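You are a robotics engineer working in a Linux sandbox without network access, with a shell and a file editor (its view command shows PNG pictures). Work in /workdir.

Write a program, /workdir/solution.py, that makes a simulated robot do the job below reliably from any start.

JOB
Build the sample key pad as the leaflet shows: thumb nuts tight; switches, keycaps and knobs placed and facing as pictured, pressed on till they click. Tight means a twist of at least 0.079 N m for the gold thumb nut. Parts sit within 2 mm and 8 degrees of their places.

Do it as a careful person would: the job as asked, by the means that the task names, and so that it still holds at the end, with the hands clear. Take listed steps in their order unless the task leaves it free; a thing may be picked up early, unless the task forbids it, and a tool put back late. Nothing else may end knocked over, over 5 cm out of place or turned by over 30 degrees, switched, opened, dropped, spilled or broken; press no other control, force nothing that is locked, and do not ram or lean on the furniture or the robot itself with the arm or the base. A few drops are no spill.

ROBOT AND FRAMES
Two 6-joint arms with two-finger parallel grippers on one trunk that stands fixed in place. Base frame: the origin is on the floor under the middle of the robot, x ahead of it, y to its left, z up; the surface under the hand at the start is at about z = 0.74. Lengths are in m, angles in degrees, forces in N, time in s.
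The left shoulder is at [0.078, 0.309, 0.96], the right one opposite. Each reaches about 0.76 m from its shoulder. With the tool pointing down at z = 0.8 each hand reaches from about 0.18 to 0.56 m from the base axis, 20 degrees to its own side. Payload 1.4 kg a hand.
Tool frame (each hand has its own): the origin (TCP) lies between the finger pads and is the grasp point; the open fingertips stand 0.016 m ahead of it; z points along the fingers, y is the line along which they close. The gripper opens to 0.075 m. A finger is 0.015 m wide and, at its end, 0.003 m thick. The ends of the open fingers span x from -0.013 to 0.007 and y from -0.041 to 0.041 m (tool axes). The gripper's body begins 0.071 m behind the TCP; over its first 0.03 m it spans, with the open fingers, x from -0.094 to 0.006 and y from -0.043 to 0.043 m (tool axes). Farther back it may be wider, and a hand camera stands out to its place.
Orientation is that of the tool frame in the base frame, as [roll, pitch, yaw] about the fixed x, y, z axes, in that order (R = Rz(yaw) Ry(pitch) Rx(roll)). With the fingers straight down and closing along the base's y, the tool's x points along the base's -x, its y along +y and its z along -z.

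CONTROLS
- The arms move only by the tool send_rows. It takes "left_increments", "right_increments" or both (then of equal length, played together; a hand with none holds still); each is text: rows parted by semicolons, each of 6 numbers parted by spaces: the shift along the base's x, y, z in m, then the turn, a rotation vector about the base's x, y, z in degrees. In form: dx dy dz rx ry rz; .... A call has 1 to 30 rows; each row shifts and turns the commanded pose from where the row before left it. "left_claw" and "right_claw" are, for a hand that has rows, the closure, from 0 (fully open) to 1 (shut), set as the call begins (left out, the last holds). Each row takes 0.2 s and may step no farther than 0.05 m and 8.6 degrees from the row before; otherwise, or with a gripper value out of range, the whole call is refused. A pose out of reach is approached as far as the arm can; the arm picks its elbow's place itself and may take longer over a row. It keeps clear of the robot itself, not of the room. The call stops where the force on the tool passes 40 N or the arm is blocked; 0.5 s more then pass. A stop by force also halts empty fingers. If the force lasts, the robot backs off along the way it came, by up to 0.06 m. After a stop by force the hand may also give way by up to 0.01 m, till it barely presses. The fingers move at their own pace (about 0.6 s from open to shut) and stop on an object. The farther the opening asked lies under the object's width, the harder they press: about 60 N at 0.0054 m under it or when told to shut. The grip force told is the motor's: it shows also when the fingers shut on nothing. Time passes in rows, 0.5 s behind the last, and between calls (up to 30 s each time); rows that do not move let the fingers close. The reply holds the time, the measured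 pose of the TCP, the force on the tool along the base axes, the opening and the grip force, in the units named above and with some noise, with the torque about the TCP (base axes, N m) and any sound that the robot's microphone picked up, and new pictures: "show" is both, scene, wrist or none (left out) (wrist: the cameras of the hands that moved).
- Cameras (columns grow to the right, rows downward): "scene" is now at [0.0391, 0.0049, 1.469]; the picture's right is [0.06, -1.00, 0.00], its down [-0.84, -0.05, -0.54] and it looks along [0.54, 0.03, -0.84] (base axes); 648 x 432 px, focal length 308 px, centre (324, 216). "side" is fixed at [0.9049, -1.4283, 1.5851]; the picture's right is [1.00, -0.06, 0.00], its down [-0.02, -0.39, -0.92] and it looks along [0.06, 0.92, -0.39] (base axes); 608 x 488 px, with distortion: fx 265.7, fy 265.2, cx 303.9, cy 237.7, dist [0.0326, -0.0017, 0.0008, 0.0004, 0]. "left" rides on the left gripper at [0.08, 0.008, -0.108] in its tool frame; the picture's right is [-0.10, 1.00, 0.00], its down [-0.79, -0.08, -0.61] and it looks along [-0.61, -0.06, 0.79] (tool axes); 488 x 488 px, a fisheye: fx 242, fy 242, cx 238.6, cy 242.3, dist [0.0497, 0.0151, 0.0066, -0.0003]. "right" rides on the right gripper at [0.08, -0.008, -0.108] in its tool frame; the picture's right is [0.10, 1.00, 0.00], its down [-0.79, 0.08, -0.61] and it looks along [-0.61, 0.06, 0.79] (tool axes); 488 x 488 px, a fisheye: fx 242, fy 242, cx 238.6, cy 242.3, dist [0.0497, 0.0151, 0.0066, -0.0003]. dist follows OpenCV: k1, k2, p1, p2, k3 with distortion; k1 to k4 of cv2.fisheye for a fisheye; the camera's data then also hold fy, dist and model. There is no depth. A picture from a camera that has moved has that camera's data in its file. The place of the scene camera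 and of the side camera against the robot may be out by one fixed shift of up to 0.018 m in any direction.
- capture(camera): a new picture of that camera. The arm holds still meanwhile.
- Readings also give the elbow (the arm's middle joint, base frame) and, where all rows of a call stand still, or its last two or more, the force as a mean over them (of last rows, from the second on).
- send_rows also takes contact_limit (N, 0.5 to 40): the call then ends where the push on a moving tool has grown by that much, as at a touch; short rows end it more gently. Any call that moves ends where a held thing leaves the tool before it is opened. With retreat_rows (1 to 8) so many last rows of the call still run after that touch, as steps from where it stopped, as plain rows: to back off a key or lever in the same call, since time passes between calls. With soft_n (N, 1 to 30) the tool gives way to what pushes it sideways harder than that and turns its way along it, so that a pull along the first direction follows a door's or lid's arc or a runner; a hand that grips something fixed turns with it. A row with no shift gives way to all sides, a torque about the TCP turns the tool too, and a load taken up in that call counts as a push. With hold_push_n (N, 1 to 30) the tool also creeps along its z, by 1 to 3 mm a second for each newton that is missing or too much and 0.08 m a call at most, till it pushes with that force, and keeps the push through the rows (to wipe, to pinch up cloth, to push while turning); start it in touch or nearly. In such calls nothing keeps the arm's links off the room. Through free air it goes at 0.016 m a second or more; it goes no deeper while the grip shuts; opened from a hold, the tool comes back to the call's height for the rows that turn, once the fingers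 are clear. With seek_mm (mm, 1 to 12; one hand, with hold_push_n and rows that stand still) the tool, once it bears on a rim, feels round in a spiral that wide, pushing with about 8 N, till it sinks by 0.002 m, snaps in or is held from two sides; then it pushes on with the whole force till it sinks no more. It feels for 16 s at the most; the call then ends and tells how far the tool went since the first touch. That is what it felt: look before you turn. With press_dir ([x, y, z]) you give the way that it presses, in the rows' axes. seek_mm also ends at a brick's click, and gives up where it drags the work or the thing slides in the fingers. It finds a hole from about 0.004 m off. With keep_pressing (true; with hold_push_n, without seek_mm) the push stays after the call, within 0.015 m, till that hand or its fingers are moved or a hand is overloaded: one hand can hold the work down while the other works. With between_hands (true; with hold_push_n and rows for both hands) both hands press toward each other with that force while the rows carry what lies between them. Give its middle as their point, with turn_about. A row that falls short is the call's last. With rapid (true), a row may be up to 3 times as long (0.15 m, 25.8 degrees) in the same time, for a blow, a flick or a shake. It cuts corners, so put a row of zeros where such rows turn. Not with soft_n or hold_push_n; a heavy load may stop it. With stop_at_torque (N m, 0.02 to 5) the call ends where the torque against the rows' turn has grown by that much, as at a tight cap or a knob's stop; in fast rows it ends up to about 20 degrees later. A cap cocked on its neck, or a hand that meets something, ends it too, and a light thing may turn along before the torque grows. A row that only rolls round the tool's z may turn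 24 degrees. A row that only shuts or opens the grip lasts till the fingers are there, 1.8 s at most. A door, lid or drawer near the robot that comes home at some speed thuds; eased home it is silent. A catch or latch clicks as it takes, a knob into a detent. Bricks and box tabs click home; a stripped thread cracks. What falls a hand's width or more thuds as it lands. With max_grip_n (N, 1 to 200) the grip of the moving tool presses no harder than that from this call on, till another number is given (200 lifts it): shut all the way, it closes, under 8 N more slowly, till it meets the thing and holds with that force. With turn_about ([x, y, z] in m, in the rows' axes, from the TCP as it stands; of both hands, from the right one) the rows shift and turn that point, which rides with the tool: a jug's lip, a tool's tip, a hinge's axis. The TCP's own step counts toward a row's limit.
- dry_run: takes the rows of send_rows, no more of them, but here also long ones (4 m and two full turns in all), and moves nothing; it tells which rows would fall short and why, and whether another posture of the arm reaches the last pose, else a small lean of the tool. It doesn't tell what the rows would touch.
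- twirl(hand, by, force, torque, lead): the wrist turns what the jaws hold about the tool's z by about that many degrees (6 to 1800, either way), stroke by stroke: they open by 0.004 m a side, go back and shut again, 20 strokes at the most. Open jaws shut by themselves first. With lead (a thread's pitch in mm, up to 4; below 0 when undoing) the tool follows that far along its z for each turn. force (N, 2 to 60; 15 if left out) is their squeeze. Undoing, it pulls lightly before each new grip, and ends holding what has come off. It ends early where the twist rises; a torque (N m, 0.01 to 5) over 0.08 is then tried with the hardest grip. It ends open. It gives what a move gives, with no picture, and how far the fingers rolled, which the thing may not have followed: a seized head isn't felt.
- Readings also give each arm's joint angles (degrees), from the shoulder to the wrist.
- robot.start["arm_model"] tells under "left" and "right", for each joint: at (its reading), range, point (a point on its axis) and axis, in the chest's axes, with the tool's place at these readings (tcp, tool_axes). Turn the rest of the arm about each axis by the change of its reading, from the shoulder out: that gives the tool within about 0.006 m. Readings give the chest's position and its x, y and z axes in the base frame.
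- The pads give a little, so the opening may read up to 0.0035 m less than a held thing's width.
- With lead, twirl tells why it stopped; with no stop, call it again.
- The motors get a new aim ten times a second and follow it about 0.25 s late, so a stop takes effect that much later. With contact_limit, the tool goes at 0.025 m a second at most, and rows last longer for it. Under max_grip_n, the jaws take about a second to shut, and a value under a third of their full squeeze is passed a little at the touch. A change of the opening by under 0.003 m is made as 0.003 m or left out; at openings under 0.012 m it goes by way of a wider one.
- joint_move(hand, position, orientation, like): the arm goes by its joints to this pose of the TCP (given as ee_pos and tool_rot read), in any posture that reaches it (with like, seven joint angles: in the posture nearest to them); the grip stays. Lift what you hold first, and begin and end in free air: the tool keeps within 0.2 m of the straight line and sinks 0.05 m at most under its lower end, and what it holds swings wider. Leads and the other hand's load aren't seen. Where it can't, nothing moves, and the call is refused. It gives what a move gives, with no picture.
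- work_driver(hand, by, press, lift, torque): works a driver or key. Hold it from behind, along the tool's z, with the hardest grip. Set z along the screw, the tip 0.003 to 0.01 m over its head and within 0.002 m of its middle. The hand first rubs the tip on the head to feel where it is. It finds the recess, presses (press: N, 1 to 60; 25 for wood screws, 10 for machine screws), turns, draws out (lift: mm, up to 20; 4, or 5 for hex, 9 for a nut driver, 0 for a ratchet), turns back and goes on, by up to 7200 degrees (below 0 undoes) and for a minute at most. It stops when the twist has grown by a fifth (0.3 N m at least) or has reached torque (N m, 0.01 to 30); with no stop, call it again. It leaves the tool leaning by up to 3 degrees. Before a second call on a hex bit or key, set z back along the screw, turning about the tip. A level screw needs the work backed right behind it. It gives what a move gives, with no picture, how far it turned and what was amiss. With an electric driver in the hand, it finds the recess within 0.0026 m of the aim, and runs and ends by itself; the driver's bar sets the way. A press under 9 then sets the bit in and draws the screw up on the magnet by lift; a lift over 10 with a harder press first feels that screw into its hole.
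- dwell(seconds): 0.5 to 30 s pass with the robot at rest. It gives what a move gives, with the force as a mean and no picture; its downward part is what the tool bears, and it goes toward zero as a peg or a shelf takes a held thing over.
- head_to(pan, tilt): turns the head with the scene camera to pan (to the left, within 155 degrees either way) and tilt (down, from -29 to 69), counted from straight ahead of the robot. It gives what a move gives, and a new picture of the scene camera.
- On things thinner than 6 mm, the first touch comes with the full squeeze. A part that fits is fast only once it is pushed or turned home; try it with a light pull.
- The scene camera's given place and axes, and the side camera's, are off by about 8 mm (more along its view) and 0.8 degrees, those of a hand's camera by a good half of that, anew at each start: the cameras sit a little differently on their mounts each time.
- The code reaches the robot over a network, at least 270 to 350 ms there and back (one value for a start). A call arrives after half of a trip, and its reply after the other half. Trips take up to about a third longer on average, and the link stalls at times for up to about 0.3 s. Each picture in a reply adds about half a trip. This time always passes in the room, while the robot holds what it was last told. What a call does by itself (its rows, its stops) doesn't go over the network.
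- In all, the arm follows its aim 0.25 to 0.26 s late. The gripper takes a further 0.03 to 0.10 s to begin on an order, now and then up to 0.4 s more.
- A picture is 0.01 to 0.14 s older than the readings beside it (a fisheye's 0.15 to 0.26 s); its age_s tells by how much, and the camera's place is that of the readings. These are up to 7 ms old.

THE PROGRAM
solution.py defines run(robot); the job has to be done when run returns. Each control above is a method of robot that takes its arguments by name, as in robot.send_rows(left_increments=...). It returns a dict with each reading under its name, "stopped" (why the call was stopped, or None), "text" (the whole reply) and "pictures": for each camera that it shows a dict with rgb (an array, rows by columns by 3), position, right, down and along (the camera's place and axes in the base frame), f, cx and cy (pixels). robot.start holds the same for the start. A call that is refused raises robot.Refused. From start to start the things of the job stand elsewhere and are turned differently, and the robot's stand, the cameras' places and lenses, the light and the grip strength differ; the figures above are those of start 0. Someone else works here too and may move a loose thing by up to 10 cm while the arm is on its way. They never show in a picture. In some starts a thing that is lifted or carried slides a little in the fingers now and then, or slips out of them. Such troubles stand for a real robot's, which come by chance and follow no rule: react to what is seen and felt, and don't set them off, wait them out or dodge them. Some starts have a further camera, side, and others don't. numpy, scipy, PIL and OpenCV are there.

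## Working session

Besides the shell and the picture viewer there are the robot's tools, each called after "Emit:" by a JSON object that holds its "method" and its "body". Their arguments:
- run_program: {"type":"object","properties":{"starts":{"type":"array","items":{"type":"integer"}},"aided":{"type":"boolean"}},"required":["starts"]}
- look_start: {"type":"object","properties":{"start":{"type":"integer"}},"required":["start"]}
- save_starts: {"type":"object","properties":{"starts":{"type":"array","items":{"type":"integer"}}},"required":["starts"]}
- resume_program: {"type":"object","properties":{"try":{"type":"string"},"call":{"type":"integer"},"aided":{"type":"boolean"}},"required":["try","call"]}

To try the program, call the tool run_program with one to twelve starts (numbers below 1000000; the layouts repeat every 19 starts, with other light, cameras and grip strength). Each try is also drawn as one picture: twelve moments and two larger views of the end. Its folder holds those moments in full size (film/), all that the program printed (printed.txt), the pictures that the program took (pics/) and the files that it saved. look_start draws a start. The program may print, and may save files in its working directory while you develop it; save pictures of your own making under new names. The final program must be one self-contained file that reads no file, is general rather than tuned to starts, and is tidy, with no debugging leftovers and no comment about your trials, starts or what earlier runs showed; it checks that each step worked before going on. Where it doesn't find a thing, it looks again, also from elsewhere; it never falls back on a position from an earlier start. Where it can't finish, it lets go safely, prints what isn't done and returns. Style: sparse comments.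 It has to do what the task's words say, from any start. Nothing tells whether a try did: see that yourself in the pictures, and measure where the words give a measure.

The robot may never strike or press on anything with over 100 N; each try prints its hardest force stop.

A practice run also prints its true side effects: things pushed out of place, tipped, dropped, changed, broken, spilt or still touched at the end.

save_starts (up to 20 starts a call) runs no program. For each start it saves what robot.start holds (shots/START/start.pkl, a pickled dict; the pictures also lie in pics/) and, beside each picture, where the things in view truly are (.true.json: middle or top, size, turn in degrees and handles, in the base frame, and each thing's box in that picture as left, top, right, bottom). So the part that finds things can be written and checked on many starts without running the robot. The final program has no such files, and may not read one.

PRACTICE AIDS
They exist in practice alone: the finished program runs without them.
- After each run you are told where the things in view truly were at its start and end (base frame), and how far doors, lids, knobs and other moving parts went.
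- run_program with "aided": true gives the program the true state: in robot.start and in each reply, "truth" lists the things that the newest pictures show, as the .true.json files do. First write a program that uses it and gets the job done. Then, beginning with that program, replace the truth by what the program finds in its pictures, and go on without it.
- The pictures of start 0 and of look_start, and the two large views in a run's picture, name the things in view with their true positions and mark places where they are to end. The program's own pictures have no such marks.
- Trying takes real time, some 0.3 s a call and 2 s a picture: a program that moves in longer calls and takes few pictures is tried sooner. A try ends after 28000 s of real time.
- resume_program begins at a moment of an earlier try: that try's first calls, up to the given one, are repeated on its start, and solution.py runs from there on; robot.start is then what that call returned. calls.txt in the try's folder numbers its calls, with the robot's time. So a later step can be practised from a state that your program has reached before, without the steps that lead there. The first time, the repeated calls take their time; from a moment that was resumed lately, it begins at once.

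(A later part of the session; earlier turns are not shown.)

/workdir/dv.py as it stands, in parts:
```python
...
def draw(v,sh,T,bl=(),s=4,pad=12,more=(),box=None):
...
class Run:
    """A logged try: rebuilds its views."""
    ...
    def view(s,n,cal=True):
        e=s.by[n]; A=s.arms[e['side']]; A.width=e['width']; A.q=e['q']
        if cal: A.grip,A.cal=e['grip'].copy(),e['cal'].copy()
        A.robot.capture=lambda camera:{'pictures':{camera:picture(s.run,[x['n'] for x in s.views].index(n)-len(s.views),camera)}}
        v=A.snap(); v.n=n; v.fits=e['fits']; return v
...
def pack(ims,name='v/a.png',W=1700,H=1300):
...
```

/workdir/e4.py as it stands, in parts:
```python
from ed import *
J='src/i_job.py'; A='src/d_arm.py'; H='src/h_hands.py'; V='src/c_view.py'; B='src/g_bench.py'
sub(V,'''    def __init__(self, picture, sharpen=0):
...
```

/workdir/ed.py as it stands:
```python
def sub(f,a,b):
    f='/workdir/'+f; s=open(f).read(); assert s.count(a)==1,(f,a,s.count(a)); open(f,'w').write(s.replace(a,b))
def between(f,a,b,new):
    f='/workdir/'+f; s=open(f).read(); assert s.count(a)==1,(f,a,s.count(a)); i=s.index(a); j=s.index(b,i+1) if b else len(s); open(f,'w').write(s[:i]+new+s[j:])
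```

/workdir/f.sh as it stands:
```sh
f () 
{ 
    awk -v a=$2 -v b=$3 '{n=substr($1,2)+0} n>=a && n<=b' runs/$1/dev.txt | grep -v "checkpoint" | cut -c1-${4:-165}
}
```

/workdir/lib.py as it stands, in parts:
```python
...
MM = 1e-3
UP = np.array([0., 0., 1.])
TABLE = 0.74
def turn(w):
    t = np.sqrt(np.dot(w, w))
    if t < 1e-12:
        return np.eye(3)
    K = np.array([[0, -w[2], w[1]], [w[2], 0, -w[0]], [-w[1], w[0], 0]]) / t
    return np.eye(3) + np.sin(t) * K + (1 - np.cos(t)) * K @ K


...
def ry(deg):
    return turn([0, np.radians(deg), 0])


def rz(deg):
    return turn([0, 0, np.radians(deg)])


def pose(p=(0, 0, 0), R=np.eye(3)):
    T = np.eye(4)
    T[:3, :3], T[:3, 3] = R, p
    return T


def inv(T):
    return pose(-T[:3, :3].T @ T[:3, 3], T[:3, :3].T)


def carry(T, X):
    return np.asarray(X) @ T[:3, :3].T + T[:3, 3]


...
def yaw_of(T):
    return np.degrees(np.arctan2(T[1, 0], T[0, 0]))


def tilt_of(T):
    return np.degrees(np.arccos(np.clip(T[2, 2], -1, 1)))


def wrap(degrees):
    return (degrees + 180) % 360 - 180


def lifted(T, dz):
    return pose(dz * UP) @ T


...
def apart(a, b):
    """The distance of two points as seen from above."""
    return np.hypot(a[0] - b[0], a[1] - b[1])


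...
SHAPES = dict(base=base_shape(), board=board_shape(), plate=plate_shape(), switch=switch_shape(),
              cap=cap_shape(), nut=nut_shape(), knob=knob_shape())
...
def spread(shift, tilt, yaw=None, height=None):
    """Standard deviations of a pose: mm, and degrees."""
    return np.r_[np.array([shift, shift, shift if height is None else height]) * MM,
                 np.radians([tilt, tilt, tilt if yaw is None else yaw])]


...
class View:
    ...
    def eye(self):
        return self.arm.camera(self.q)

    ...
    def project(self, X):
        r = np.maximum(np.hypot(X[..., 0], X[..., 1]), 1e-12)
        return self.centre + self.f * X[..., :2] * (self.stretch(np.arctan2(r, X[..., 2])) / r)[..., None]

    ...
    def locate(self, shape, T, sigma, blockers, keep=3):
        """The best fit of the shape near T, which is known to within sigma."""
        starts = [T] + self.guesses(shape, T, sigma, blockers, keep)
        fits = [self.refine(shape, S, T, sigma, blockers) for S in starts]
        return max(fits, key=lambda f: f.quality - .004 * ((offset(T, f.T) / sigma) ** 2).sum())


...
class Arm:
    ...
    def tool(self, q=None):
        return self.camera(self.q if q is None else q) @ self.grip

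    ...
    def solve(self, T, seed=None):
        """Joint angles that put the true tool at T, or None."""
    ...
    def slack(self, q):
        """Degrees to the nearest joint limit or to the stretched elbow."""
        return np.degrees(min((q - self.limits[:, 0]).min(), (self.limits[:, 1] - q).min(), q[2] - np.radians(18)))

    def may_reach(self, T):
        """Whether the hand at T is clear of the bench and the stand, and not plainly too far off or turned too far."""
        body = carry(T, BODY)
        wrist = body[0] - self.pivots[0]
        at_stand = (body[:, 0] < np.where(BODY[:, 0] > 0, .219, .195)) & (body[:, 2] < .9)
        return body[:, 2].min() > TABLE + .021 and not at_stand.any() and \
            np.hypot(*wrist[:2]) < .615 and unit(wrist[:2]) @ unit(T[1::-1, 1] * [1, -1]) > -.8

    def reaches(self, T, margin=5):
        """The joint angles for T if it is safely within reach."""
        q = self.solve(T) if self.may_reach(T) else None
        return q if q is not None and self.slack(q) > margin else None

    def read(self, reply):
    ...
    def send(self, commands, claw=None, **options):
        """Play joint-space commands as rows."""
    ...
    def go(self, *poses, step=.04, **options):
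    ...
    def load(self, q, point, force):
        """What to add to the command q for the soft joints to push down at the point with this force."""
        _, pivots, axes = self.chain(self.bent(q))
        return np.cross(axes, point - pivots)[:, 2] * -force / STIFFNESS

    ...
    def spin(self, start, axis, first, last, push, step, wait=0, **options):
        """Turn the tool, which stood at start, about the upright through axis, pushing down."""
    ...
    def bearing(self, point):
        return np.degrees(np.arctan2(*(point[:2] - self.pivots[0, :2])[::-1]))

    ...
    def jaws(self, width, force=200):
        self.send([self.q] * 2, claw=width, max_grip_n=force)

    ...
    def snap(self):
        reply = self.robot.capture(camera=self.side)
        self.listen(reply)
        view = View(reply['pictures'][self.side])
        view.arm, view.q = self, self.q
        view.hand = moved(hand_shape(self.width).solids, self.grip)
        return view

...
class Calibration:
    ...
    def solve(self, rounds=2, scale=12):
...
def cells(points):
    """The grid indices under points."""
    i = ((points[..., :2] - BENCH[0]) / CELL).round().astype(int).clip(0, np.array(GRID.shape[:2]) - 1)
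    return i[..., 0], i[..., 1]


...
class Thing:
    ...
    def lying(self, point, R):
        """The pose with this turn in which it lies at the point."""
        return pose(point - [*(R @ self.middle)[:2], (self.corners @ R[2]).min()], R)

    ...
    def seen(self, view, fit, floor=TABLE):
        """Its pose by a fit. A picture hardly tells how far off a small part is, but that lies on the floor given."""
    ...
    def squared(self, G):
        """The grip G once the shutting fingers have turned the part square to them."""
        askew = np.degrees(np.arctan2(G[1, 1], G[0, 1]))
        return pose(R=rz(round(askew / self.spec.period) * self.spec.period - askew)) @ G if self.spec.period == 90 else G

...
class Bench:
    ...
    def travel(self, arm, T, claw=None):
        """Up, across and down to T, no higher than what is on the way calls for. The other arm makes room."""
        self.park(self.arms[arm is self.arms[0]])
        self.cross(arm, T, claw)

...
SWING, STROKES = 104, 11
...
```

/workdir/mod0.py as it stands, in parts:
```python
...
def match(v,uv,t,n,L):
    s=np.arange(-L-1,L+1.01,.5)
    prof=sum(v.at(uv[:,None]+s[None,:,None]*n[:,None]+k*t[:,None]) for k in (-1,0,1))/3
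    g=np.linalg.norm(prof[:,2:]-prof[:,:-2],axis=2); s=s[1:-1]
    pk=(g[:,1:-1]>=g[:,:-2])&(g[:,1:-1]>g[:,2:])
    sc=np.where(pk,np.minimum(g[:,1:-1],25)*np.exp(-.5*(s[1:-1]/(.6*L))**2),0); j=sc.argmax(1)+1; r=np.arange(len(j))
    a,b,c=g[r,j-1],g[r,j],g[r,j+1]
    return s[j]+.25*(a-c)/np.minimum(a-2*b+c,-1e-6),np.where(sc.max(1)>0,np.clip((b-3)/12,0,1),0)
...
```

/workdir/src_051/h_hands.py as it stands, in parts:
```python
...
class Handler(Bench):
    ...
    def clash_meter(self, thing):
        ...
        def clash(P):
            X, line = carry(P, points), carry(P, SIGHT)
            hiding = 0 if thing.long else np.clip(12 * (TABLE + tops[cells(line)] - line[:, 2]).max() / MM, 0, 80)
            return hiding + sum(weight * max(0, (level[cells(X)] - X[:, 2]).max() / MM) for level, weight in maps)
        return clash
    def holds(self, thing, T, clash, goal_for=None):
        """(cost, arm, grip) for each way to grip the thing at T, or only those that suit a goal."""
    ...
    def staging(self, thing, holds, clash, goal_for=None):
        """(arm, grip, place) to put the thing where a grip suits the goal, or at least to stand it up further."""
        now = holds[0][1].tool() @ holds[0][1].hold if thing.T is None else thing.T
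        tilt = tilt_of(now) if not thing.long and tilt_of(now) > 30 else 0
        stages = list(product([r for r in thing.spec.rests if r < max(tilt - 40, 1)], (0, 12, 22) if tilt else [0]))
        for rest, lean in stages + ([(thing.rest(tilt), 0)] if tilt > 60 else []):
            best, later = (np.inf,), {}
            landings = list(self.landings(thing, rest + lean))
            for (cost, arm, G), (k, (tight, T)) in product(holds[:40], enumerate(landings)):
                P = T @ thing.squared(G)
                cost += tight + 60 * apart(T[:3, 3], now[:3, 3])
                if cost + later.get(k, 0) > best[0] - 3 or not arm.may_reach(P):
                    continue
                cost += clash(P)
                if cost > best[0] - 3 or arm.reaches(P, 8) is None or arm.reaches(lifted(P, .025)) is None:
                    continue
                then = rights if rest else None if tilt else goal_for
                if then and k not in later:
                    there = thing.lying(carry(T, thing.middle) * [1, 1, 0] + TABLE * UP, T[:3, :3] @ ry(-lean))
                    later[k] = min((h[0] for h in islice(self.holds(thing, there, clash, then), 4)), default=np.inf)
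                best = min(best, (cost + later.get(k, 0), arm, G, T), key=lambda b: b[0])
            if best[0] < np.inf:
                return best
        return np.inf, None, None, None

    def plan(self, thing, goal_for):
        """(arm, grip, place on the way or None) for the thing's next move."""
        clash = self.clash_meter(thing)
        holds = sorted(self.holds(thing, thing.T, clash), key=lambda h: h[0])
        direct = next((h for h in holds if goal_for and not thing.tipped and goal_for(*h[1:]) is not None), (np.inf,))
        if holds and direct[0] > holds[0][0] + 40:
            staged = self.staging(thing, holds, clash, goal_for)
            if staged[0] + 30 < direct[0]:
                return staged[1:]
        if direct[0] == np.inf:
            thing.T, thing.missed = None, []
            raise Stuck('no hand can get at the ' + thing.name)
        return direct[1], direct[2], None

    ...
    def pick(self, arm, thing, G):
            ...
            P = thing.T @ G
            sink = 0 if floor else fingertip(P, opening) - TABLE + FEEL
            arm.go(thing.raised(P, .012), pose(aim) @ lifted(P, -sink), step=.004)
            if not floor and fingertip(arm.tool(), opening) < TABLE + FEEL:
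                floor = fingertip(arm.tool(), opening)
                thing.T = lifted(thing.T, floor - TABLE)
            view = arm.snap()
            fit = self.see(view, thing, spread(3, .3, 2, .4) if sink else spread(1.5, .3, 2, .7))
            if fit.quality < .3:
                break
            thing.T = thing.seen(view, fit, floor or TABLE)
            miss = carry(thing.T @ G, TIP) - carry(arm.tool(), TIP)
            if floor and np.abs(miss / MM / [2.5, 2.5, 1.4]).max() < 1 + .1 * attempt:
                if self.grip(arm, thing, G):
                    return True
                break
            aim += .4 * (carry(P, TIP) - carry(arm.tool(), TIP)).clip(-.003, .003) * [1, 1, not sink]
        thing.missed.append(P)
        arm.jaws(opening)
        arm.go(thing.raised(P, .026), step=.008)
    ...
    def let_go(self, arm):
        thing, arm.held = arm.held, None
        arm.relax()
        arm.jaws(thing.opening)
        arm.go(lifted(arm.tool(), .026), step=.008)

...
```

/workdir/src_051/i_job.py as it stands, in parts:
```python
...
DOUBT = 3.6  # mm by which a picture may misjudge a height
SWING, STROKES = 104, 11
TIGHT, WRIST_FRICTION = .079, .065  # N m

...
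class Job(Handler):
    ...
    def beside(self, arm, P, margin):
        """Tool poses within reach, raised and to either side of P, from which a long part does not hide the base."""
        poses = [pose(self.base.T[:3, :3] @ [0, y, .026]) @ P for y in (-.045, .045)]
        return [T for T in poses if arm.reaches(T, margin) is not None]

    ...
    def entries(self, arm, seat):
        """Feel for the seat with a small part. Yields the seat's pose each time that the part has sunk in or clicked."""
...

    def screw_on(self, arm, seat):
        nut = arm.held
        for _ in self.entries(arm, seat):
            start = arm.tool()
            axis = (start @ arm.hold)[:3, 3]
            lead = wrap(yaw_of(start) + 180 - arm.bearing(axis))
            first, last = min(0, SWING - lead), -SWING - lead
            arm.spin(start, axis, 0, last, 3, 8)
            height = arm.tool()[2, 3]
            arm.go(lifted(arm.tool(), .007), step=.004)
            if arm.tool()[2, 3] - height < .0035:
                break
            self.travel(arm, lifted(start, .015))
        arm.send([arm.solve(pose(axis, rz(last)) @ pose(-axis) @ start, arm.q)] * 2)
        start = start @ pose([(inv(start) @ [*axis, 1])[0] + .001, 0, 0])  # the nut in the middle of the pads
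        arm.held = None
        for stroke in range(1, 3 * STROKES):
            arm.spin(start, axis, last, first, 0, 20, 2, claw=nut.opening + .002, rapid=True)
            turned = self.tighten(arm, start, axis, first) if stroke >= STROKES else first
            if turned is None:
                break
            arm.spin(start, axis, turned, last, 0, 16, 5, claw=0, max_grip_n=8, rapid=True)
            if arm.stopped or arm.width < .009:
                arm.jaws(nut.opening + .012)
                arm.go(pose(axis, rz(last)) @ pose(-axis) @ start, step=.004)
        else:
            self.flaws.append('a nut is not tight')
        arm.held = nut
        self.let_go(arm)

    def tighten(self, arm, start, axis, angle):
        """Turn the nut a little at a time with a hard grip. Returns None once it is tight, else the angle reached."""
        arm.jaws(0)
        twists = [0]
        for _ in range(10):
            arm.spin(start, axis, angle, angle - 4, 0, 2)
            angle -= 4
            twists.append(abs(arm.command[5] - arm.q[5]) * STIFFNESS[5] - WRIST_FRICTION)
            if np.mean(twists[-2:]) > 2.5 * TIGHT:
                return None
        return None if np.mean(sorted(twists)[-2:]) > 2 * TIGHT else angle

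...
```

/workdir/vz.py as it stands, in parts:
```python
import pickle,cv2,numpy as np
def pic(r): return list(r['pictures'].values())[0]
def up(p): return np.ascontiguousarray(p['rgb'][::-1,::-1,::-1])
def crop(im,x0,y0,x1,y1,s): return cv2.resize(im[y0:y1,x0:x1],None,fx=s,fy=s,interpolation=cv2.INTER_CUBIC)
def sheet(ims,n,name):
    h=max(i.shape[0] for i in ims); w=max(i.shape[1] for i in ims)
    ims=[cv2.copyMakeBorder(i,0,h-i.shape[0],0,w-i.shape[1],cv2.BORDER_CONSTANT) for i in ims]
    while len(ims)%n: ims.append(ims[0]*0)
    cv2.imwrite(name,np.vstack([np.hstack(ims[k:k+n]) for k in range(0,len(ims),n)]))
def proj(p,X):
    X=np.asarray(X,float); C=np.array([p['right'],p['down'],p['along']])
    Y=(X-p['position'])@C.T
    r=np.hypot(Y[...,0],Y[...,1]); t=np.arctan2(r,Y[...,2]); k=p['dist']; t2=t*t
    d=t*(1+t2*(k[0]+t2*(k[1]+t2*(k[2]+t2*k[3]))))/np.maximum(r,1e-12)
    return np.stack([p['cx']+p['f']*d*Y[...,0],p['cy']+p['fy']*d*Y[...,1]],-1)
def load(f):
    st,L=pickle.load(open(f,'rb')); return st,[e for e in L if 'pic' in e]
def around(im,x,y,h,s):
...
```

```bash
cd /workdir && sed -n 245,266p runs/051_start123/calls.txt | cut -c1-260; cat > e1.py <<'EOF'
from dv import *
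import pickle
start,log,views=pickle.load(open('runs/051_start123/log.pkl','rb'))
for n,name,kw,r in log:
    if 250<=n<=262 and 'left_ee_pos' in r:
        tr=[(t['name'],t['centre'],t['yaw'],t['tilt']) for t in r.get('truth') or [] if 'base' in t['name'] or 'gold' in t['name']]
        print(n,name,np.round(r['left_ee_pos'],4),r['left_tool_rot'],r['left_ft_force'],r['left_width'],np.round(r['left_joint angles']))
    elif 250<=n<=262:
        print(n,name,[(t['name'],t['centre'],t['yaw'],t['tilt']) for t in r.get('truth') or [] if 'base' in t['name'] or 'gold' in t['name']])
EOF
python3 e1.py
```

```text
245 555.2 s capture
246 558.9 s send_rows
247 559.3 s capture
248 563.0 s send_rows
249 563.3 s capture
250 566.9 s send_rows
251 567.2 s capture
252 570.9 s send_rows
253 577.0 s send_rows
254 578.5 s send_rows
255 585.6 s send_rows
256 589.8 s send_rows
257 591.1 s dwell
258 594.2 s send_rows
259 595.8 s send_rows
260 599.8 s send_rows
261 601.1 s dwell
262 601.5 s capture
263 605.2 s send_rows
264 607.0 s send_rows
265 610.4 s send_rows
266 611.8 s dwell
250 send_rows [ 0.34 -0.14  0.8 ] [-173.1, -1.2, -132.5] [0.1, 1.1, 6.0] 0.0126 [ 53.  55.   0.  66.  52.  90. 100.]
251 capture [('key pad base', [0.341, -0.027, 0.755], -90.0, 0), ('gold thumb nut', [0.341, 0.058, 0.77], 44.0, 0), ('gold thumb nut', [0.344, -0.112, 0.777], -151.0, 0)]
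252 send_rows [ 0.33 -0.14  0.79] [-173.0, -1.1, -132.5] [0.2, -1.6, 2.6] 0.0127 [ 53.  55.   0.  67.  51.  90. 101.]
253 send_rows [ 0.33 -0.13  0.79] [174.8, -1.3, 20.9] [0.5, -1.5, 3.1] 0.0126 [ 64.  56.   0.  66.  53.  91. -96.]
254 send_rows [ 0.33 -0.13  0.8 ] [173.9, -1.0, 20.4] [-0.3, 1.3, -4.5] 0.0126 [ 64.  55.   0.  67.  52.  90. -96.]
255 send_rows [ 0.3  -0.11  0.81] [-174.1, 5.5, 165.4] [0.9, -0.2, -6.7] 0.0127 [56. 53.  0. 66. 53. 89. 41.]
256 send_rows [ 0.34 -0.13  0.8 ] [-172.1, -0.5, -131.9] [1.9, -0.5, -2.1] 0.0126 [ 53.  54.   0.  67.  51.  91. 101.]
257 dwell [ 0.34 -0.13  0.8 ] [-172.1, -0.5, -131.9] [1.1, -0.5, -3.2] 0.0126 [ 53.  54.   0.  67.  51.  91. 101.]
258 send_rows [ 0.34 -0.14  0.8 ] [-172.0, -2.1, -131.6] [1.5, -1.6, 2.0] 0.0127 [ 53.  55.   0.  68.  49.  90. 101.]
259 send_rows [ 0.34 -0.14  0.8 ] [-172.4, -2.0, -131.2] [0.8, -0.4, -4.3] 0.0127 [ 53.  54.   0.  67.  51.  90. 102.]
260 send_rows [ 0.46 -0.03  0.79] [-175.2, -0.6, -150.3] [-6.9, -0.2, 2.5] 0.0126 [35. 70.  0. 38. 68. 87. 64.]
261 dwell [ 0.46 -0.03  0.79] [-175.2, -0.5, -150.4] [-6.4, 0.3, 3.1] 0.0126 [35. 70.  0. 38. 68. 87. 64.]
262 capture [('key pad base', [0.369, -0.005, 0.755], -7.0, 0), ('gold thumb nut', [0.285, 0.006, 0.77], 126.0, 0), ('gold thumb nut', [0.453, -0.016, 0.774], -169.0, 0)]
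```

```bash
cd /workdir && cat > e1.py <<'EOF'
import pickle,glob,re,numpy as np
for d in sorted(glob.glob('runs/04[3-9]_*')+glob.glob('runs/05*_*')):
    try: L=open(d+'/dev.txt').read().split('\n'); start,log,views=pickle.load(open(d+'/log.pkl','rb'))
    except Exception: continue
    by={n:(name,kw,r) for n,name,kw,r in log}
    out=[];prev=''
    for l in L:
        m=re.match(r'\[(\d+) \S+ +spin 0 (-\d\d\d)',l)
        if m and ('peck' in prev or 'sight' in prev):
            n=int(m.group(1))
            if n+1 not in by: continue
            s='left' if 'left_increments' in by[n+1][1] else 'right'
            a,b=by[n][2],by[n+1][2]
            out.append('%.1f(%.0f)'%((b[s+'_ee_pos'][2]-a[s+'_ee_pos'][2])*1000,b[s+'_ft_force'][2]))
        prev=l
    print(d[5:],*out,end=' | ')
EOF
python3 e1.py
```

```text
043_start58 0.7(-5) 5.5(-0) 6.2(0) 6.1(-0) 6.2(-1) 6.3(-1) 6.3(-1) 7.1(-0) 6.2(-0) 5.2(-1) 5.6(-1) 6.3(0) 5.8(-0) 5.8(-0) 5.0(-1) 5.5(-0) 6.0(-0) 0.5(-6) | 043_start59 1.0(-5) 0.5(-5) | 043_start61 0.6(-4) 1.1(-5) | 043_start62 1.2(-2) 1.0(-6) | 043_start64 1.6(-5) 0.7(-4) | 043_start65 | 043_start69 0.8(-4) 0.8(-5) | 043_start72 5.2(-0) 0.4(-5) 4.3(-1) 6.2(-0) 7.1(-2) 6.9(-1) 6.3(-0) 6.7(-1) 6.8(-0) 6.0(0) 6.7(-1) 1.3(-6) | 043_start73 1.3(-5) 1.0(-4) | 043_start75 | 044_start61 | 045_start64 1.7(-5) 0.8(-5) | 046_start79 1.4(-6) 0.9(-5) | 046_start80 0.7(-4) 0.2(-5) | 046_start82 0.8(-4) 0.8(-5) | 046_start84 1.3(-5) 1.3(-4) | 046_start85 1.1(-5) 0.7(-6) | 046_start86 1.3(-5) 1.0(-4) | 046_start87 1.5(-4) 0.9(-5) | 046_start89 0.7(-5) 0.1(-6) | 046_start90 1.6(-3) 0.9(-4) | 046_start91 0.6(-2) 1.0(-4) | 046_start92 0.9(-4) 1.5(-4) | 046_start94 1.0(-4) | 047_start79 0.9(-5) | 048_start79 1.0(-5) | 049_start100 0.6(-4) 1.2(-2) | 049_start102 0.9(-4) | 049_start103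 1.1(-4) 1.1(-5) | 049_start105 0.8(-5) 0.8(-5) | 049_start107 0.5(-6) 0.2(-5) | 049_start110 0.5(-4) 1.1(-4) | 049_start112 0.9(-4) 0.7(-3) | 049_start113 0.8(-5) 0.4(-3) | 049_start95 0.6(-4) 0.4(-5) | 049_start96 0.5(-4) 0.7(-5) | 049_start97 0.9(-5) 0.9(-4) | 049_start98 1.1(-3) 0.6(-4) | 050_start79 1.0(-5) | 051_start102 1.0(-4) 0.8(-6) | 051_start118 1.0(-4) 0.3(-6) | 051_start120 0.7(-6) 0.6(-5) | 051_start121 1.0(-3) 1.1(-6) | 051_start122 0.8(-4) 0.7(-4) | 051_start123 1.1(-2) 6.0(-4) | 051_start124 2.1(-5) 1.3(-6) | 051_start125 0.7(-3) 0.7(-5) | 051_start127 1.0(-6) 0.6(-6) | 051_start128 0.7(-5) 0.7(-5) | 051_start130 1.2(-5) 0.9(-3) | 051_start141 1.3(-4) 1.1(-3) | 
```

```bash
cd /workdir && cat > e1.py <<'EOF'
from dv import *
import pickle
np.set_printoptions(precision=4)
start,log,views=pickle.load(open('runs/051_start123/log.pkl','rb'))
for n,name,kw,r in log:
    if 250<=n<=260 and 'left_ee_pos' in r:
        rows=np.array([[float(v) for v in x.split()] for x in kw['left_increments'].split(';')]) if 'left_increments' in kw else np.zeros((1,6))
        print(n,name,r['left_ee_pos'],r['left_ft_force'],r['left_ft_torque'],len(rows),rows[:,:3].sum(0),r['text'].split('\n')[0][:80])
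EOF
python3 e1.py; ls runs/051_start123/film; sed -n 1,60p dv.py
```

```text
250 send_rows [0.3364, -0.1362, 0.7971] [0.1, 1.1, 6.0] [0.07, 0.06, 0.0] 12 [0.0004 0.0003 0.0004] time_s: 566.9
252 send_rows [0.3342, -0.1358, 0.7947] [0.2, -1.6, 2.6] [0.33, 0.2, -0.01] 12 [-0.001   0.0008  0.0012] time_s: 570.9
253 send_rows [0.3254, -0.1312, 0.7907] [0.5, -1.5, 3.1] [-0.04, 0.05, 0.0] 26 [-0.009  -0.0003  0.0078] time_s: 577.0
254 send_rows [0.3258, -0.134, 0.7967] [-0.3, 1.3, -4.5] [-0.12, -0.09, -0.05] 3 [ 0.0025 -0.0012  0.0166] time_s: 578.5
255 send_rows [0.3002, -0.1124, 0.8091] [0.9, -0.2, -6.7] [-0.55, 0.08, -0.07] 30 [-0.0269  0.0261  0.0204] time_s: 585.6
256 send_rows [0.3395, -0.1347, 0.803] [1.9, -0.5, -2.1] [0.01, 0.14, -0.03] 17 [ 0.034  -0.0253 -0.0215] time_s: 589.8
257 dwell [0.3395, -0.1346, 0.8029] [1.1, -0.5, -3.2] [-0.04, 0.07, 0.04] 1 [0. 0. 0.] time_s: 591.1
258 send_rows [0.3381, -0.1387, 0.7959] [1.5, -1.6, 2.0] [0.28, 0.44, 0.03] 11 [-0.0007  0.001  -0.0233] time_s: 594.2
259 send_rows [0.3379, -0.1376, 0.8008] [0.8, -0.4, -4.3] [-0.05, 0.12, -0.01] 4 [ 0.0064 -0.0086  0.0428] time_s: 595.8
260 send_rows [0.4592, -0.0337, 0.7889] [-6.9, -0.2, 2.5] [0.01, -0.05, 0.03] 14 [ 0.1408  0.1172 -0.0476] time_s: 599.8
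00_0s.png
01_27s.png
02_58s.png
03_84s.png
04_141s.png
05_180s.png
06_236s.png
07_298s.png
08_371s.png
09_462s.png
10_577s.png
11_684s.png
from lib import *
from vz import sheet,load,pickle,around,up
np.set_printoptions(precision=2,suppress=True,linewidth=170)
def draw(v,sh,T,bl=(),s=4,pad=12,more=(),box=None):
    i=v.visible(sh,T,list(bl)); uv=v.project(carry(T,sh.points[i]))
    if not len(uv): uv=v.project(carry(T,sh.points))
    lo=np.floor(uv.min(0)-pad); hi=uv.max(0)+pad
    if box is not None: lo,hi=np.array(box[:2],float),np.array(box[2:],float)
    M=np.array([[s,0,-s*lo[0]],[0,s,-s*lo[1]]],float)
    im=cv2.warpAffine((255*(v.rgb[:,:,::-1]*v.gain/255).clip(0,1)**.8).astype(np.uint8),M,tuple(((hi-lo)*s).astype(int)),flags=cv2.INTER_CUBIC)
    for pts,col in [(uv,(0,255,255))]+[(v.project(carry(T2,s2.points[v.visible(s2,T2,list(b2))])),(255,0,255)) for s2,T2,b2 in more]:
        for u in ((pts-lo)*s).round().astype(int): cv2.rectangle(im,tuple(u),tuple(u+(s>3)),col,-1)
    return np.ascontiguousarray(im[::-1,::-1])
class Fake:
    def __init__(s,st): s.start=st
def mkview(arm,e):
    arm.read(e['r']); arm.robot.capture=lambda camera:{'pictures':{camera:e['pic']}}
    return arm.snap()
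import json,os
def picture(run,k,side):
    fs=sorted({int(f.split('_')[0]) for f in os.listdir(f'runs/{run}/pics')}); fs=[f for f in fs if f>0]; n=fs[k]
    p=json.load(open(f'runs/{run}/pics/{n:03d}_{side}.json')); p['rgb']=cv2.imread(f'runs/{run}/pics/{n:03d}_{side}.png')[:,:,::-1].copy(); return p
class Run:
    """A logged try: rebuilds its views."""
    def __init__(s,run):
        s.run=run; s.start,s.log,s.views=pickle.load(open(f'runs/{run}/log.pkl','rb'))
        if 'arm_model' not in s.start or len(s.start['pictures'])<3:
            import glob
            for f in sorted(glob.glob('runs/*_'+run.split('_')[1]+'/log.pkl'))[::-1]:
                st=pickle.load(open(f,'rb'))[0]
                if 'arm_model' in st and len(st['pictures'])>=3: s.start=st; break
        s.arms={k:Arm(Fake(s.start),k) for k in ('left','right')}; s.by={e['n']:e for e in s.views}
    def view(s,n,cal=True):
        e=s.by[n]; A=s.arms[e['side']]; A.width=e['width']; A.q=e['q']
        if cal: A.grip,A.cal=e['grip'].copy(),e['cal'].copy()
        A.robot.capture=lambda camera:{'pictures':{camera:picture(s.run,[x['n'] for x in s.views].index(n)-len(s.views),camera)}}
        v=A.snap(); v.n=n; v.fits=e['fits']; return v
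    def show(s,n,scale=3,box=None,names=None,pad=25):
        v=s.view(n); F=[f for f in v.fits if names is None or f[0] in names]
        if not F: return draw(v,SHAPES['nut'],pose([0,0,9]),s=scale if box else 1,box=box or (0,0,488,400))
        if box is None:
            uv=np.vstack([v.project(carry(f[2],SHAPES[f[0]].points)) for f in F]); box=np.r_[uv.min(0)-pad,uv.max(0)+pad].clip(0,488)
        im=draw(v,SHAPES[F[0][0]],F[0][2],v.hand,s=scale,box=box,more=[(SHAPES[f[0]],f[2],v.hand) for f in F[1:]])
        cv2.putText(im,f"{n} "+' '.join('%s %.2f'%(f[0],f[3]) for f in F),(3,14),0,.45,(255,255,255),1); return im
if 'pad' not in SHAPES: SHAPES['pad']=Shape().add(SHAPES['base']).add(SHAPES['board'], pose([0, 0, RAILS * MM])).add(SHAPES['plate'], pose([0, 0, (RAILS + BOARD_THICK) * MM]))
def pack(ims,name='v/a.png',W=1700,H=1300):
    out=np.zeros((H,W,3),np.uint8); x=y=h=0; w=0
    for im in ims:
        im=im[:H,:W]
        if x+im.shape[1]>W: x=0;y+=h;h=0
        if y+im.shape[0]>H: break
        out[y:y+im.shape[0],x:x+im.shape[1]]=im; x+=im.shape[1]; h=max(h,im.shape[0]); w=max(w,x)
    cv2.imwrite(name,out[:y+h,:w])
```

```bash
cd /workdir && cat > e1.py <<'EOF'
from dv import *
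R=Run('051_start123'); v=R.view(251); A=v.arm
print(np.degrees(A.limits).T, np.degrees(A.cal[:9]))
by={n:r for n,name,kw,r in R.log}
for n in (252,258):
    A.read(by[n]); start=A.tool(); axis=carry(start,[.002,0,.0155]); lead=wrap(yaw_of(start)+180-A.bearing(axis)); last=-SWING-lead
    q=A.q
    for a in np.linspace(0,last,9)[1:]:
        q=A.solve(pose(axis,rz(a))@pose(-axis)@start,q); print(n,round(a),np.degrees(q).round(1),round(A.slack(q),1))
EOF
python3 e1.py; . ./f.sh; f 051_start125 340 350; f 051_start123 151 156
```

```text
[[-148.  -88.    2.  -88.    2. -118.]
 [ 173.  118.  175.   88.  178.  118.]] [-1.63  0.64  0.13  5.98 -0.63 -2.16 -2.96  3.99 -9.73]
252 -26 [53.3 60.8 55.7 56.5 90.3 74.9] 31.5
252 -52 [54.5 67.6 42.4 63.3 90.4 50.1] 24.4
252 -78 [56.3 74.9 27.6 70.8 90.6 26. ] 9.6
[341 770s] === STEP switch blue -19.9
[341 770s] plan blue switch tilt 0 left at [585. 189. 761.] swing 107 tilt 0 clash 0 direct
[345 780s]   confirm blue switch True pics 2 q 0.57 moved [ 7.1 -0.8  0.3 -0.   0.1  1.9]
[347 785s]     try q 0.61 arm [0.2 1.6 5.4] fit [ 3.6 -0.4 -0.1]
[347 785s]   STUCK the left arm cannot reach there
[347 785s] === STEP switch blue -19.9
[347 785s] plan blue switch tilt 0 left at [593. 186. 754.] swing 18 tilt 29 clash 20 via left at [486. 141. 758.] swing 80 tilt 29
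[350 792s]   confirm blue switch True pics 2 q 0.66 moved [-17.3   1.6   3.3  -0.1  -0.2   0.2]
[350 792s] plan blue switch tilt 0 left at [579. 188. 761.] swing 108 tilt 0 clash 0 direct
[151 322s]     held q ['0.71', '0.71'] [ 0.   0.  -0.1  0.1  0.1 -0.1]
[151 322s]   grip True w 45.4 off [-0.9 -0.  -1.  -0.1  0.   0.1]
[154 331s]   STUCK the left arm cannot reach thereAttributeError: 'NoneType' object has no attribute 'degrees'

The above exception was the direct cause of the following exception:

Traceback (most recent call last):
  File "/workdir/e1.py", line 9, in <module>
    q=A.solve(pose(axis,rz(a))@pose(-axis)@start,q); print(n,round(a),np.degrees(q).round(1),round(A.slack(q),1))
                                                                      ~~~~~~~~~~^^^
TypeError: loop of ufunc does not support argument 0 of type NoneType which has no callable degrees method
```

```bash
cd /workdir && . ./f.sh; f 051_start122 347 432 170 | grep -v "held q\|    pad" | head -20; f 051_start141 334 421 170 | grep -v "held q\|    pad" | head -20; cat a4.py; cat > e1.py <<'EOF'
from dv import *
ims=[]
for run,ns in (('051_start122',(375,378,428,431)),('051_start141',(372,375,417,420))):
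    R=Run(run)
    for n in ns:
        if n not in R.by: continue
        v=R.view(n); uv=v.project(carry(inv(v.eye),[.384,-.055,.747]))
        box=np.r_[uv-45,uv+45]
        F=sorted([f for f in v.fits if f[0]=='switch'],key=lambda f:-f[3])
        im=draw(v,SHAPES['switch'],F[0][2],v.hand,s=4,box=box); cv2.putText(im,'%d q%.2f t%d'%(n,F[0][3],tilt_of(v.eye@F[0][2])),(3,14),0,.5,(255,255,255),1)
        ims+=[im] if n%3==ns[0]%3 and n in ns[::2] else [draw(v,SHAPES['nut'],pose([0,0,9]),s=4,box=box)]
pack(ims,W=1450)
EOF
python3 e1.py
```

```text
[347 811s] === STEP switch yellow -0.8499999999999943
[347 811s]   SEARCH yellow switch
[370 855s]   found yellow switch [ 0.38 -0.05  0.75] tilt 136 [([0.384, -0.055, 0.747], -89.0, 145)]
[370 855s] plan yellow switch tilt 136 right at [373. -46. 758.] swing -40 tilt 29 clash 0 via right at [476. -26. 756.] swing 91 tilt 31
[373 863s]   confirm yellow switch True pics 2 q 0.70 moved [-1.2 -2.9  2.2 -5.6  5.2  3. ]
[373 863s] plan yellow switch tilt 142 right at [368. -44. 757.] swing -39 tilt 41 clash 80 via right at [477. -26. 759.] swing 85 tilt 24
[378 868s]   confirm yellow switch False pics 4 q 0.54 moved [0. 0. 0. 0. 0. 0.]
[378 868s]   SEARCH yellow switch
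[411 940s]   found yellow switch [ 0.38 -0.05  0.75] tilt 142 [([0.384, -0.055, 0.747], -89.0, 145)]
[411 940s] plan yellow switch tilt 142 right at [372. -46. 757.] swing -38 tilt 42 clash 80 via right at [476. -26. 758.] swing 87 tilt 24
[416 949s]   confirm yellow switch True pics 4 q 0.39 moved [-4.3 -2.3  4.1 -1.9 -4.8  0.7]
[418 959s]     try q 0.00 arm [-0.4 -0.8  0.2] fit [0. 0. 0.]
[420 962s] plan yellow switch tilt 137 right at [368. -45. 758.] swing -38 tilt 29 clash 9 via right at [ 444. -145.  758.] swing 97 tilt 31
[422 965s]   confirm yellow switch True pics 1 q 0.72 moved [ 1.3  0.9 -2.5 -0.4  3.4 -1.2]
[424 969s]     try q 0.00 arm [2.2 1.7 1.4] fit [0. 0. 0.]
[426 973s] plan yellow switch tilt 141 right at [366. -46. 756.] swing -37 tilt 48 clash 84 via right at [477. -27. 761.] swing 86 tilt 16
[431 977s]   confirm yellow switch False pics 4 q 0.46 moved [0. 0. 0. 0. 0. 0.]
[431 977s]   SEARCH yellow switch
[334 756s] === STEP switch yellow -0.8499999999999943
[334 756s]   SEARCH yellow switch
[369 833s]   found yellow switch [ 0.38 -0.05  0.75] tilt 142 [([0.384, -0.055, 0.747], -89.0, 145)]
[369 833s] plan yellow switch tilt 142 right at [372. -47. 757.] swing -36 tilt 41 clash 80 via right at [ 444. -147.  758.] swing 101 tilt 24
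[375 846s]   confirm yellow switch False pics 4 q 0.43 moved [0. 0. 0. 0. 0. 0.]
[375 846s]   SEARCH yellow switch
[408 918s]   found yellow switch [ 0.38 -0.05  0.75] tilt 139 [([0.384, -0.055, 0.747], -89.0, 145)]
[408 918s] plan yellow switch tilt 139 right at [374. -46. 758.] swing -38 tilt 29 clash 0 via right at [ 444. -145.  756.] swing 100 tilt 34
[411 925s]   confirm yellow switch True pics 2 q 0.71 moved [-2.8 -3.4  2.5 -3.3  4.3 -0.6]
[413 929s]     try q 0.00 arm [ 0.7  1.  -0.2] fit [ 0.  0. -0.]
[415 933s] plan yellow switch tilt 144 right at [366. -44. 756.] swing -37 tilt 48 clash 84 via right at [ 445. -147.  760.] swing 98 tilt 19
[420 937s]   confirm yellow switch False pics 4 q 0.58 moved [0. 0. 0. 0. 0. 0.]
[420 937s]   SEARCH yellow switch
from dv import *
import sys
R=Run(sys.argv[1]); ims=[]
for n in map(int,sys.argv[2:]):
    v=R.view(n); f=v.fits[-1]
    c=v.project(f[2][:3,3]); box=np.r_[c-55,c+55]
    im=draw(v,SHAPES[f[0]],f[2],v.hand,s=4,box=box); cv2.putText(im,'%d %.2f %d'%(n,f[3],f[4]),(3,14),0,.5,(255,255,255),1); ims.append(im)
pack(ims,W=1800)
```

View /workdir/v/a.png

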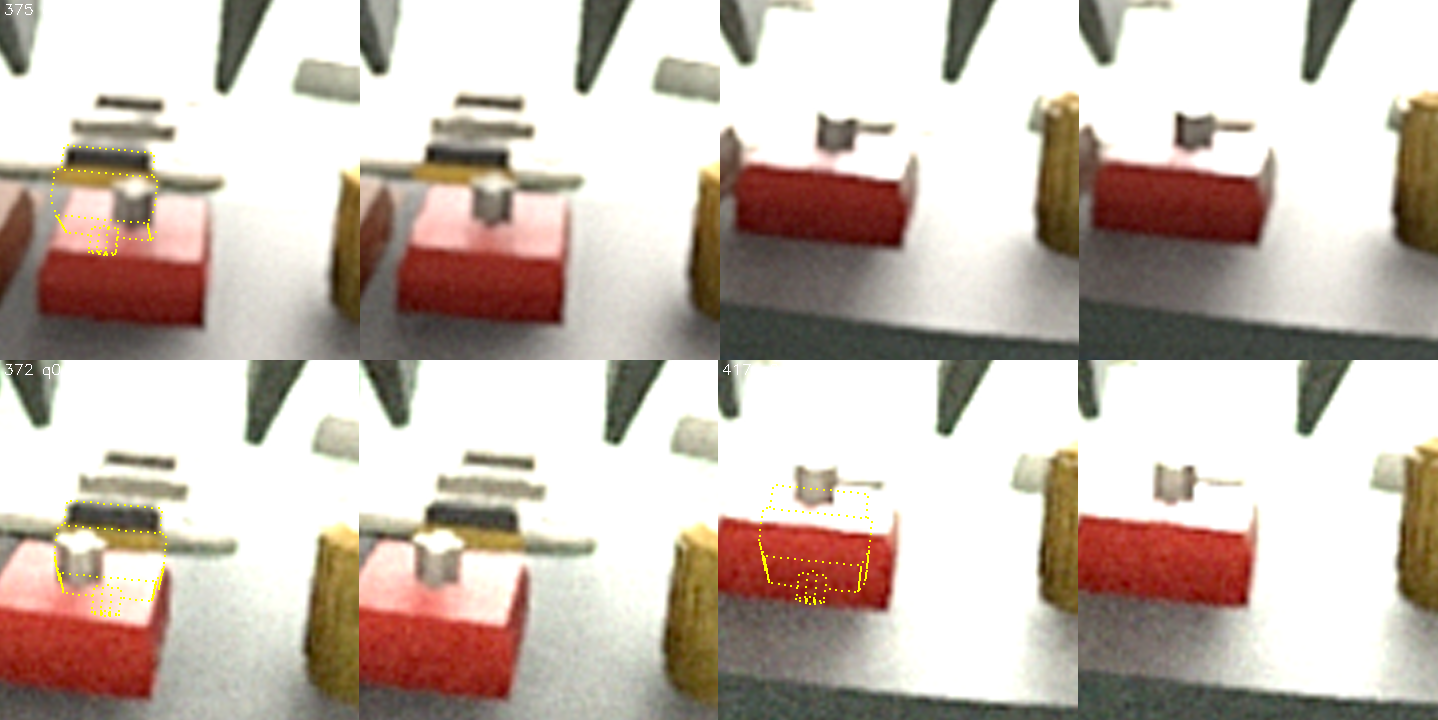

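```bash
cd /workdir && grep -h -B3 -A3 "left the tool" runs/04[3-9]*/dev.txt runs/05*/dev.txt | grep "grip True\|left the tool\|SEARCH\|found\|peck" | cut -c1-130; grep -c "left the tool" runs/04[3-9]*/dev.txt runs/05*/dev.txt | grep -v ":0"; grep -l "slipped out" runs/04[3-9]*/dev.txt runs/05*/dev.txt
```

```text
[77 160s]   grip True w 48.8 off [-0.8 -0.1 -0.  -0.4  0.1 -0. ]
[78 163s]    >> send_rows stopped in row 9 (left hand): the held thing left the tool; the commanded pose is now the measured one
[79 164s]   SEARCH base
[82 167s]   found base [0.41 0.15 0.76] tilt 18 [([0.421, 0.143, 0.763], 134.0, 19)]
[261 583s]    >> send_rows stopped in row 19 (right hand): the held thing left the tool; the commanded pose is now the measured on
[262 584s]   SEARCH gold nut
[123 238s]    >> send_rows stopped in row 4 (left hand): the held thing left the tool; the commanded pose is now the measured one
[124 239s]   SEARCH board
[127 241s]   found board [0.39 0.35 0.75] tilt 2 [([0.392, 0.345, 0.753], 25.0, 2)]
[272 578s]   grip True w 12.8 off [ 1.1  0.4 -0.5  0.   0.2  0. ]
[273 581s]    >> send_rows stopped in row 7 (left hand): the held thing left the tool; the commanded pose is now the measured one
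[274 582s]   SEARCH gold nut
[280 589s]   found gold nut [0.43 0.13 0.75] tilt 89 [([0.425, 0.141, 0.747], -11.0, 90), ([0.307, 0.092, 0.77], -81.0, 0)]
[144 301s]    >> send_rows stopped in row 4 (left hand): the held thing left the tool; the commanded pose is now the measured one
[145 302s]   SEARCH plate
[148 307s]   found plate [0.48 0.26 0.76] tilt 0 [([0.489, 0.252, 0.758], -73.0, 0)]
[104 232s]   grip True w 10.8 off [-1.1  0.2  0.3  0.1 -0.2 -0. ]
[106 237s]    >> send_rows stopped in row 9 (left hand): the held thing left the tool; the commanded pose is now the measured one
[107 238s]   SEARCH board
[110 242s]   found board [0.38 0.22 0.74] tilt 0 [([0.385, 0.201, 0.75], -91.0, 0)]
[144 302s]   grip True w 45.5 off [-0.4  0.  -2.3  0.2 -0.1 -0.3]
[146 307s]    >> send_rows stopped in row 12 (left hand): the held thing left the tool; the commanded pose is now the measured one
[147 308s]   SEARCH plate
[151 313s]   found plate [0.49 0.28 0.75] tilt 20 [([0.503, 0.275, 0.755], -115.0, 22)]
[426 945s]   grip True w 17.1 off [-1.6  0.1 -0.7  0.3  0.8 -0.5]
[427 950s]    >> send_rows stopped in row 13 (right hand): the held thing left the tool; the commanded pose is now the measured on
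[428 951s]   SEARCH white cap
[434 960s]   found white cap [ 0.38 -0.06  0.75] tilt 178 [([0.388, -0.063, 0.745], -66.0, 180)]
[441 973s]   grip True w 17.1 off [-0.4 -0.3 -0.6  0.1 -0.3 -0.1]
[442 979s]    >> send_rows stopped in row 20 (right hand): the held thing left the tool; the commanded pose is now the measured on
[443 980s]   SEARCH white cap
[449 990s]   found white cap [ 0.34 -0.23  0.74] tilt 179 [([0.347, -0.231, 0.745], 168.0, 180)]
runs/043_start65/dev.txt:1
runs/046_start79/dev.txt:1
runs/046_start80/dev.txt:1
runs/046_start94/dev.txt:1
runs/049_start100/dev.txt:1
runs/049_start107/dev.txt:1
runs/051_start125/dev.txt:3
```

```bash
cd /workdir && cat > e.py <<'EOF'
from ed import *
H='src/h_hands.py'; J='src/i_job.py'
sub(H, """            hiding = 0 if thing.long else np.clip(12 * (TABLE + tops[cells(line)] - line[:, 2]).max() / MM, 0, 80)
""", """            hiding = 0 if thing.long else np.clip(12 * (TABLE + 1.2 * tops[cells(line)] - line[:, 2]).max() / MM, 0, 150)
""")
between(H, "        stages = list(product(", "    def plan(self", '''        stages = list(product([r for r in thing.spec.rests if r < max(tilt - 40, 1)], (0, 12, 22) if tilt else [0]))
        best = np.inf, None, None, None
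        for rest, lean in stages + [(thing.rest(tilt), 0)] * (tilt > 60):
            toll, later = lean + rest / 3 + 100 * (rest > max(tilt - 40, 1)), {}
            then = None if rest > 120 else rights if rest else None if tilt else goal_for
            landings = list(self.landings(thing, rest + lean)) if toll < best[0] else []
            for (cost, arm, G), (k, (tight, T)) in product(holds[:40], enumerate(landings)):
                P = T @ thing.squared(G)
                cost += toll + tight + 60 * apart(T[:3, 3], now[:3, 3])
                if cost + later.get(k, 0) > best[0] - 3 or not arm.may_reach(P):
                    continue
                cost += clash(P)
                if cost > best[0] - 3 or arm.reaches(P, 8) is None or arm.reaches(lifted(P, .025)) is None:
                    continue
                if then and k not in later:
                    there = thing.lying(carry(T, thing.middle) * [1, 1, 0] + TABLE * UP, T[:3, :3] @ ry(-lean))
                    later[k] = min((h[0] for h in islice(self.holds(thing, there, clash, then), 4)), default=np.inf)
                best = min(best, (cost + later.get(k, 0), arm, G, T), key=lambda b: b[0])
        return best

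''')
sub(H, """            if fit.quality < .3:
                break
            thing.T = thing.seen(view, fit, floor or TABLE)
""", """            if fit.count > 25:
                if fit.quality < .3:
                    break
                thing.T = thing.seen(view, fit, floor or TABLE)
""")
sub(J, """                known[key] = all(arm.reaches(T, 4) is not None for T in poses + [lifted(P, .03)]) and \\
                    (not thing.long or self.beside(arm, P, 4))
""", """                postures = (arm.reaches(T, 4) for T in poses + [lifted(P, .03)])
                known[key] = all(q is not None and q[2] > BENT for q in postures) and \\
                    (not thing.long or self.beside(arm, P, 4))
""")
sub(J, "SWING, STROKES = 104, 11\n", "BENT = np.radians(38)  # an elbow straighter than this is too vague for fitting parts\nSWING, STROKES = 104, 11\n")
between(J, "    def screw_on(self", "    def tighten(self", '''    def caught(self, arm, seat):
        """Whether the nut has taken the thread: under a light pull it stays down, or brings the pad up with it."""
        low = arm.tool()
        arm.go(lifted(low, .007), step=.004)
        if (arm.tool() - low)[2, 3] < .0035:
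            return True
        arm.go(lifted(low, .016), step=.004)
        view, x = arm.snap(), seat[0, 3]
        raised = pose([-x, 0, 0], turn([0, -(arm.tool() - low)[2, 3] / (2 * x), 0])) @ pose([x, 0, 0])
        left, taken = (view.locate(self.base.shape, inv(view.eye) @ self.base.T @ T, spread(2, 1), view.hand).quality
                       for T in (np.eye(4), raised))
        return taken > max(left, .3)

    def screw_on(self, arm, seat):
        nut = arm.held
        for _ in self.entries(arm, seat):
            start = arm.tool()
            axis = (start @ arm.hold)[:3, 3]
            lead = wrap(yaw_of(start) + 180 - arm.bearing(axis))
            first, last = min(0, SWING - lead), -SWING - lead
            arm.spin(start, axis, 0, last, 3, 8)
            if self.caught(arm, seat):
                break
            self.travel(arm, lifted(start, .015))
        arm.send([arm.solve(pose(axis, rz(last)) @ pose(-axis) @ start, arm.q)] * 2)
        start = start @ pose([(inv(start) @ [*axis, 1])[0] + .001, 0, 0])  # the nut in the middle of the pads
        arm.held = None
        for stroke in range(1, 3 * STROKES):
            arm.spin(start, axis, last, first, 0, 20, 2, claw=nut.opening + .002, rapid=True)
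            turned = self.tighten(arm, start, axis, first) if stroke >= STROKES else first
            if turned is None:
                break
            arm.spin(start, axis, turned, last, 0, 16, 5, claw=0, max_grip_n=8, rapid=True)
            if arm.stopped or arm.width < .009:
                arm.jaws(nut.opening + .012)
                arm.go(pose(axis, rz(last)) @ pose(-axis) @ start, step=.004)
        else:
            self.flaws.append('a nut is not tight')
        arm.held = nut
        self.let_go(arm)

''')
EOF
python3 e.py && sh lib.sh && cat t6.py | head -40; grep checkpoint runs/051_start122/dev.txt | tail -2
```

```text
from t5 import *
def desc(arm,P): 
    h=yaw_of(P@pose(R=rz(90)))-90; return '%s sw%d p%d'%(arm.side[0],wrap(h-arm.bearing(P[:3,3])),round(np.degrees(np.arccos(-P[2,2]))))
for k in map(int,sys.argv[1:]):
    D,J=bench(k); t0=time.time(); Ts,_=pickle.load(open('/tmp/st%d.pkl'%k,'rb'))
    used=[]
    for t in J.small:
        p=next(p for p in D.parts if p[0] in t.name and not any(p is u for u in used)); used.append(p)
        t.rests(p[2] if p[3]<3 else t.lying(p[2][:3,3],rz(yaw_of(p[2]))@ry(p[3]))); 
    J.map([v for v in map(D.view,D.survey) if k!=8 or v.arm.side=='left'])
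    J.ready=[J.arms[0]]; log=[]; slow=[0]
    def pick(arm,thing,G):
        P=thing.T@G; c=J.clash_meter(thing)(P); log.append('%s:%s%s'%(thing.name[:7] if thing.kind not in('nut','knob') else thing.kind,desc(arm,P),' C%d'%c if c>25 else ''))
        J.heights(); arm.held,arm.hold,thing.T=thing,inv(thing.squared(G)),None; return True
    def put(arm,T):
        t=arm.held; arm.held=None; rest=min(t.spec.rests,key=lambda r:abs(r-tilt_of(T))); log[-1]+='>(%.2f,%.2f)'%tuple(T[:2,3])
        t.rests(t.lying(carry(T,t.middle)*[1,1,0]+TABLE*UP,rz(yaw_of(T@pose(R=rz(90)))-90)@ry(rest)))
    def mount(arm,seat): arm.held=None
    def check(arm,thing,seat): thing.seat=seat; J.base.shape=Shape().add(J.base.shape).add(thing.shape,seat)
    J.pick,J.put,J.thread,J.screw_on,J.press_on,J.check=pick,put,mount,mount,mount,check
    J.get_bearings=lambda arm:J.ready.append(arm)
    for s in J.steps:
        t1=time.time()
        try: J.step(*s)
        except Stuck as e: log.append('!!! %s'%e)
        slow.append(time.time()-t1)
    print(k,'moves',len(log),'%.0fs max %.0fs'%(sum(slow),max(slow)),'; '.join(l for l in log if 'C' in l or '!!!' in l or "p50" in l or "yel" in l and k==8 or "blue" in l and k==15),flush=True)
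[317 745s] checkpoint 07
[347 811s] checkpoint 08
```

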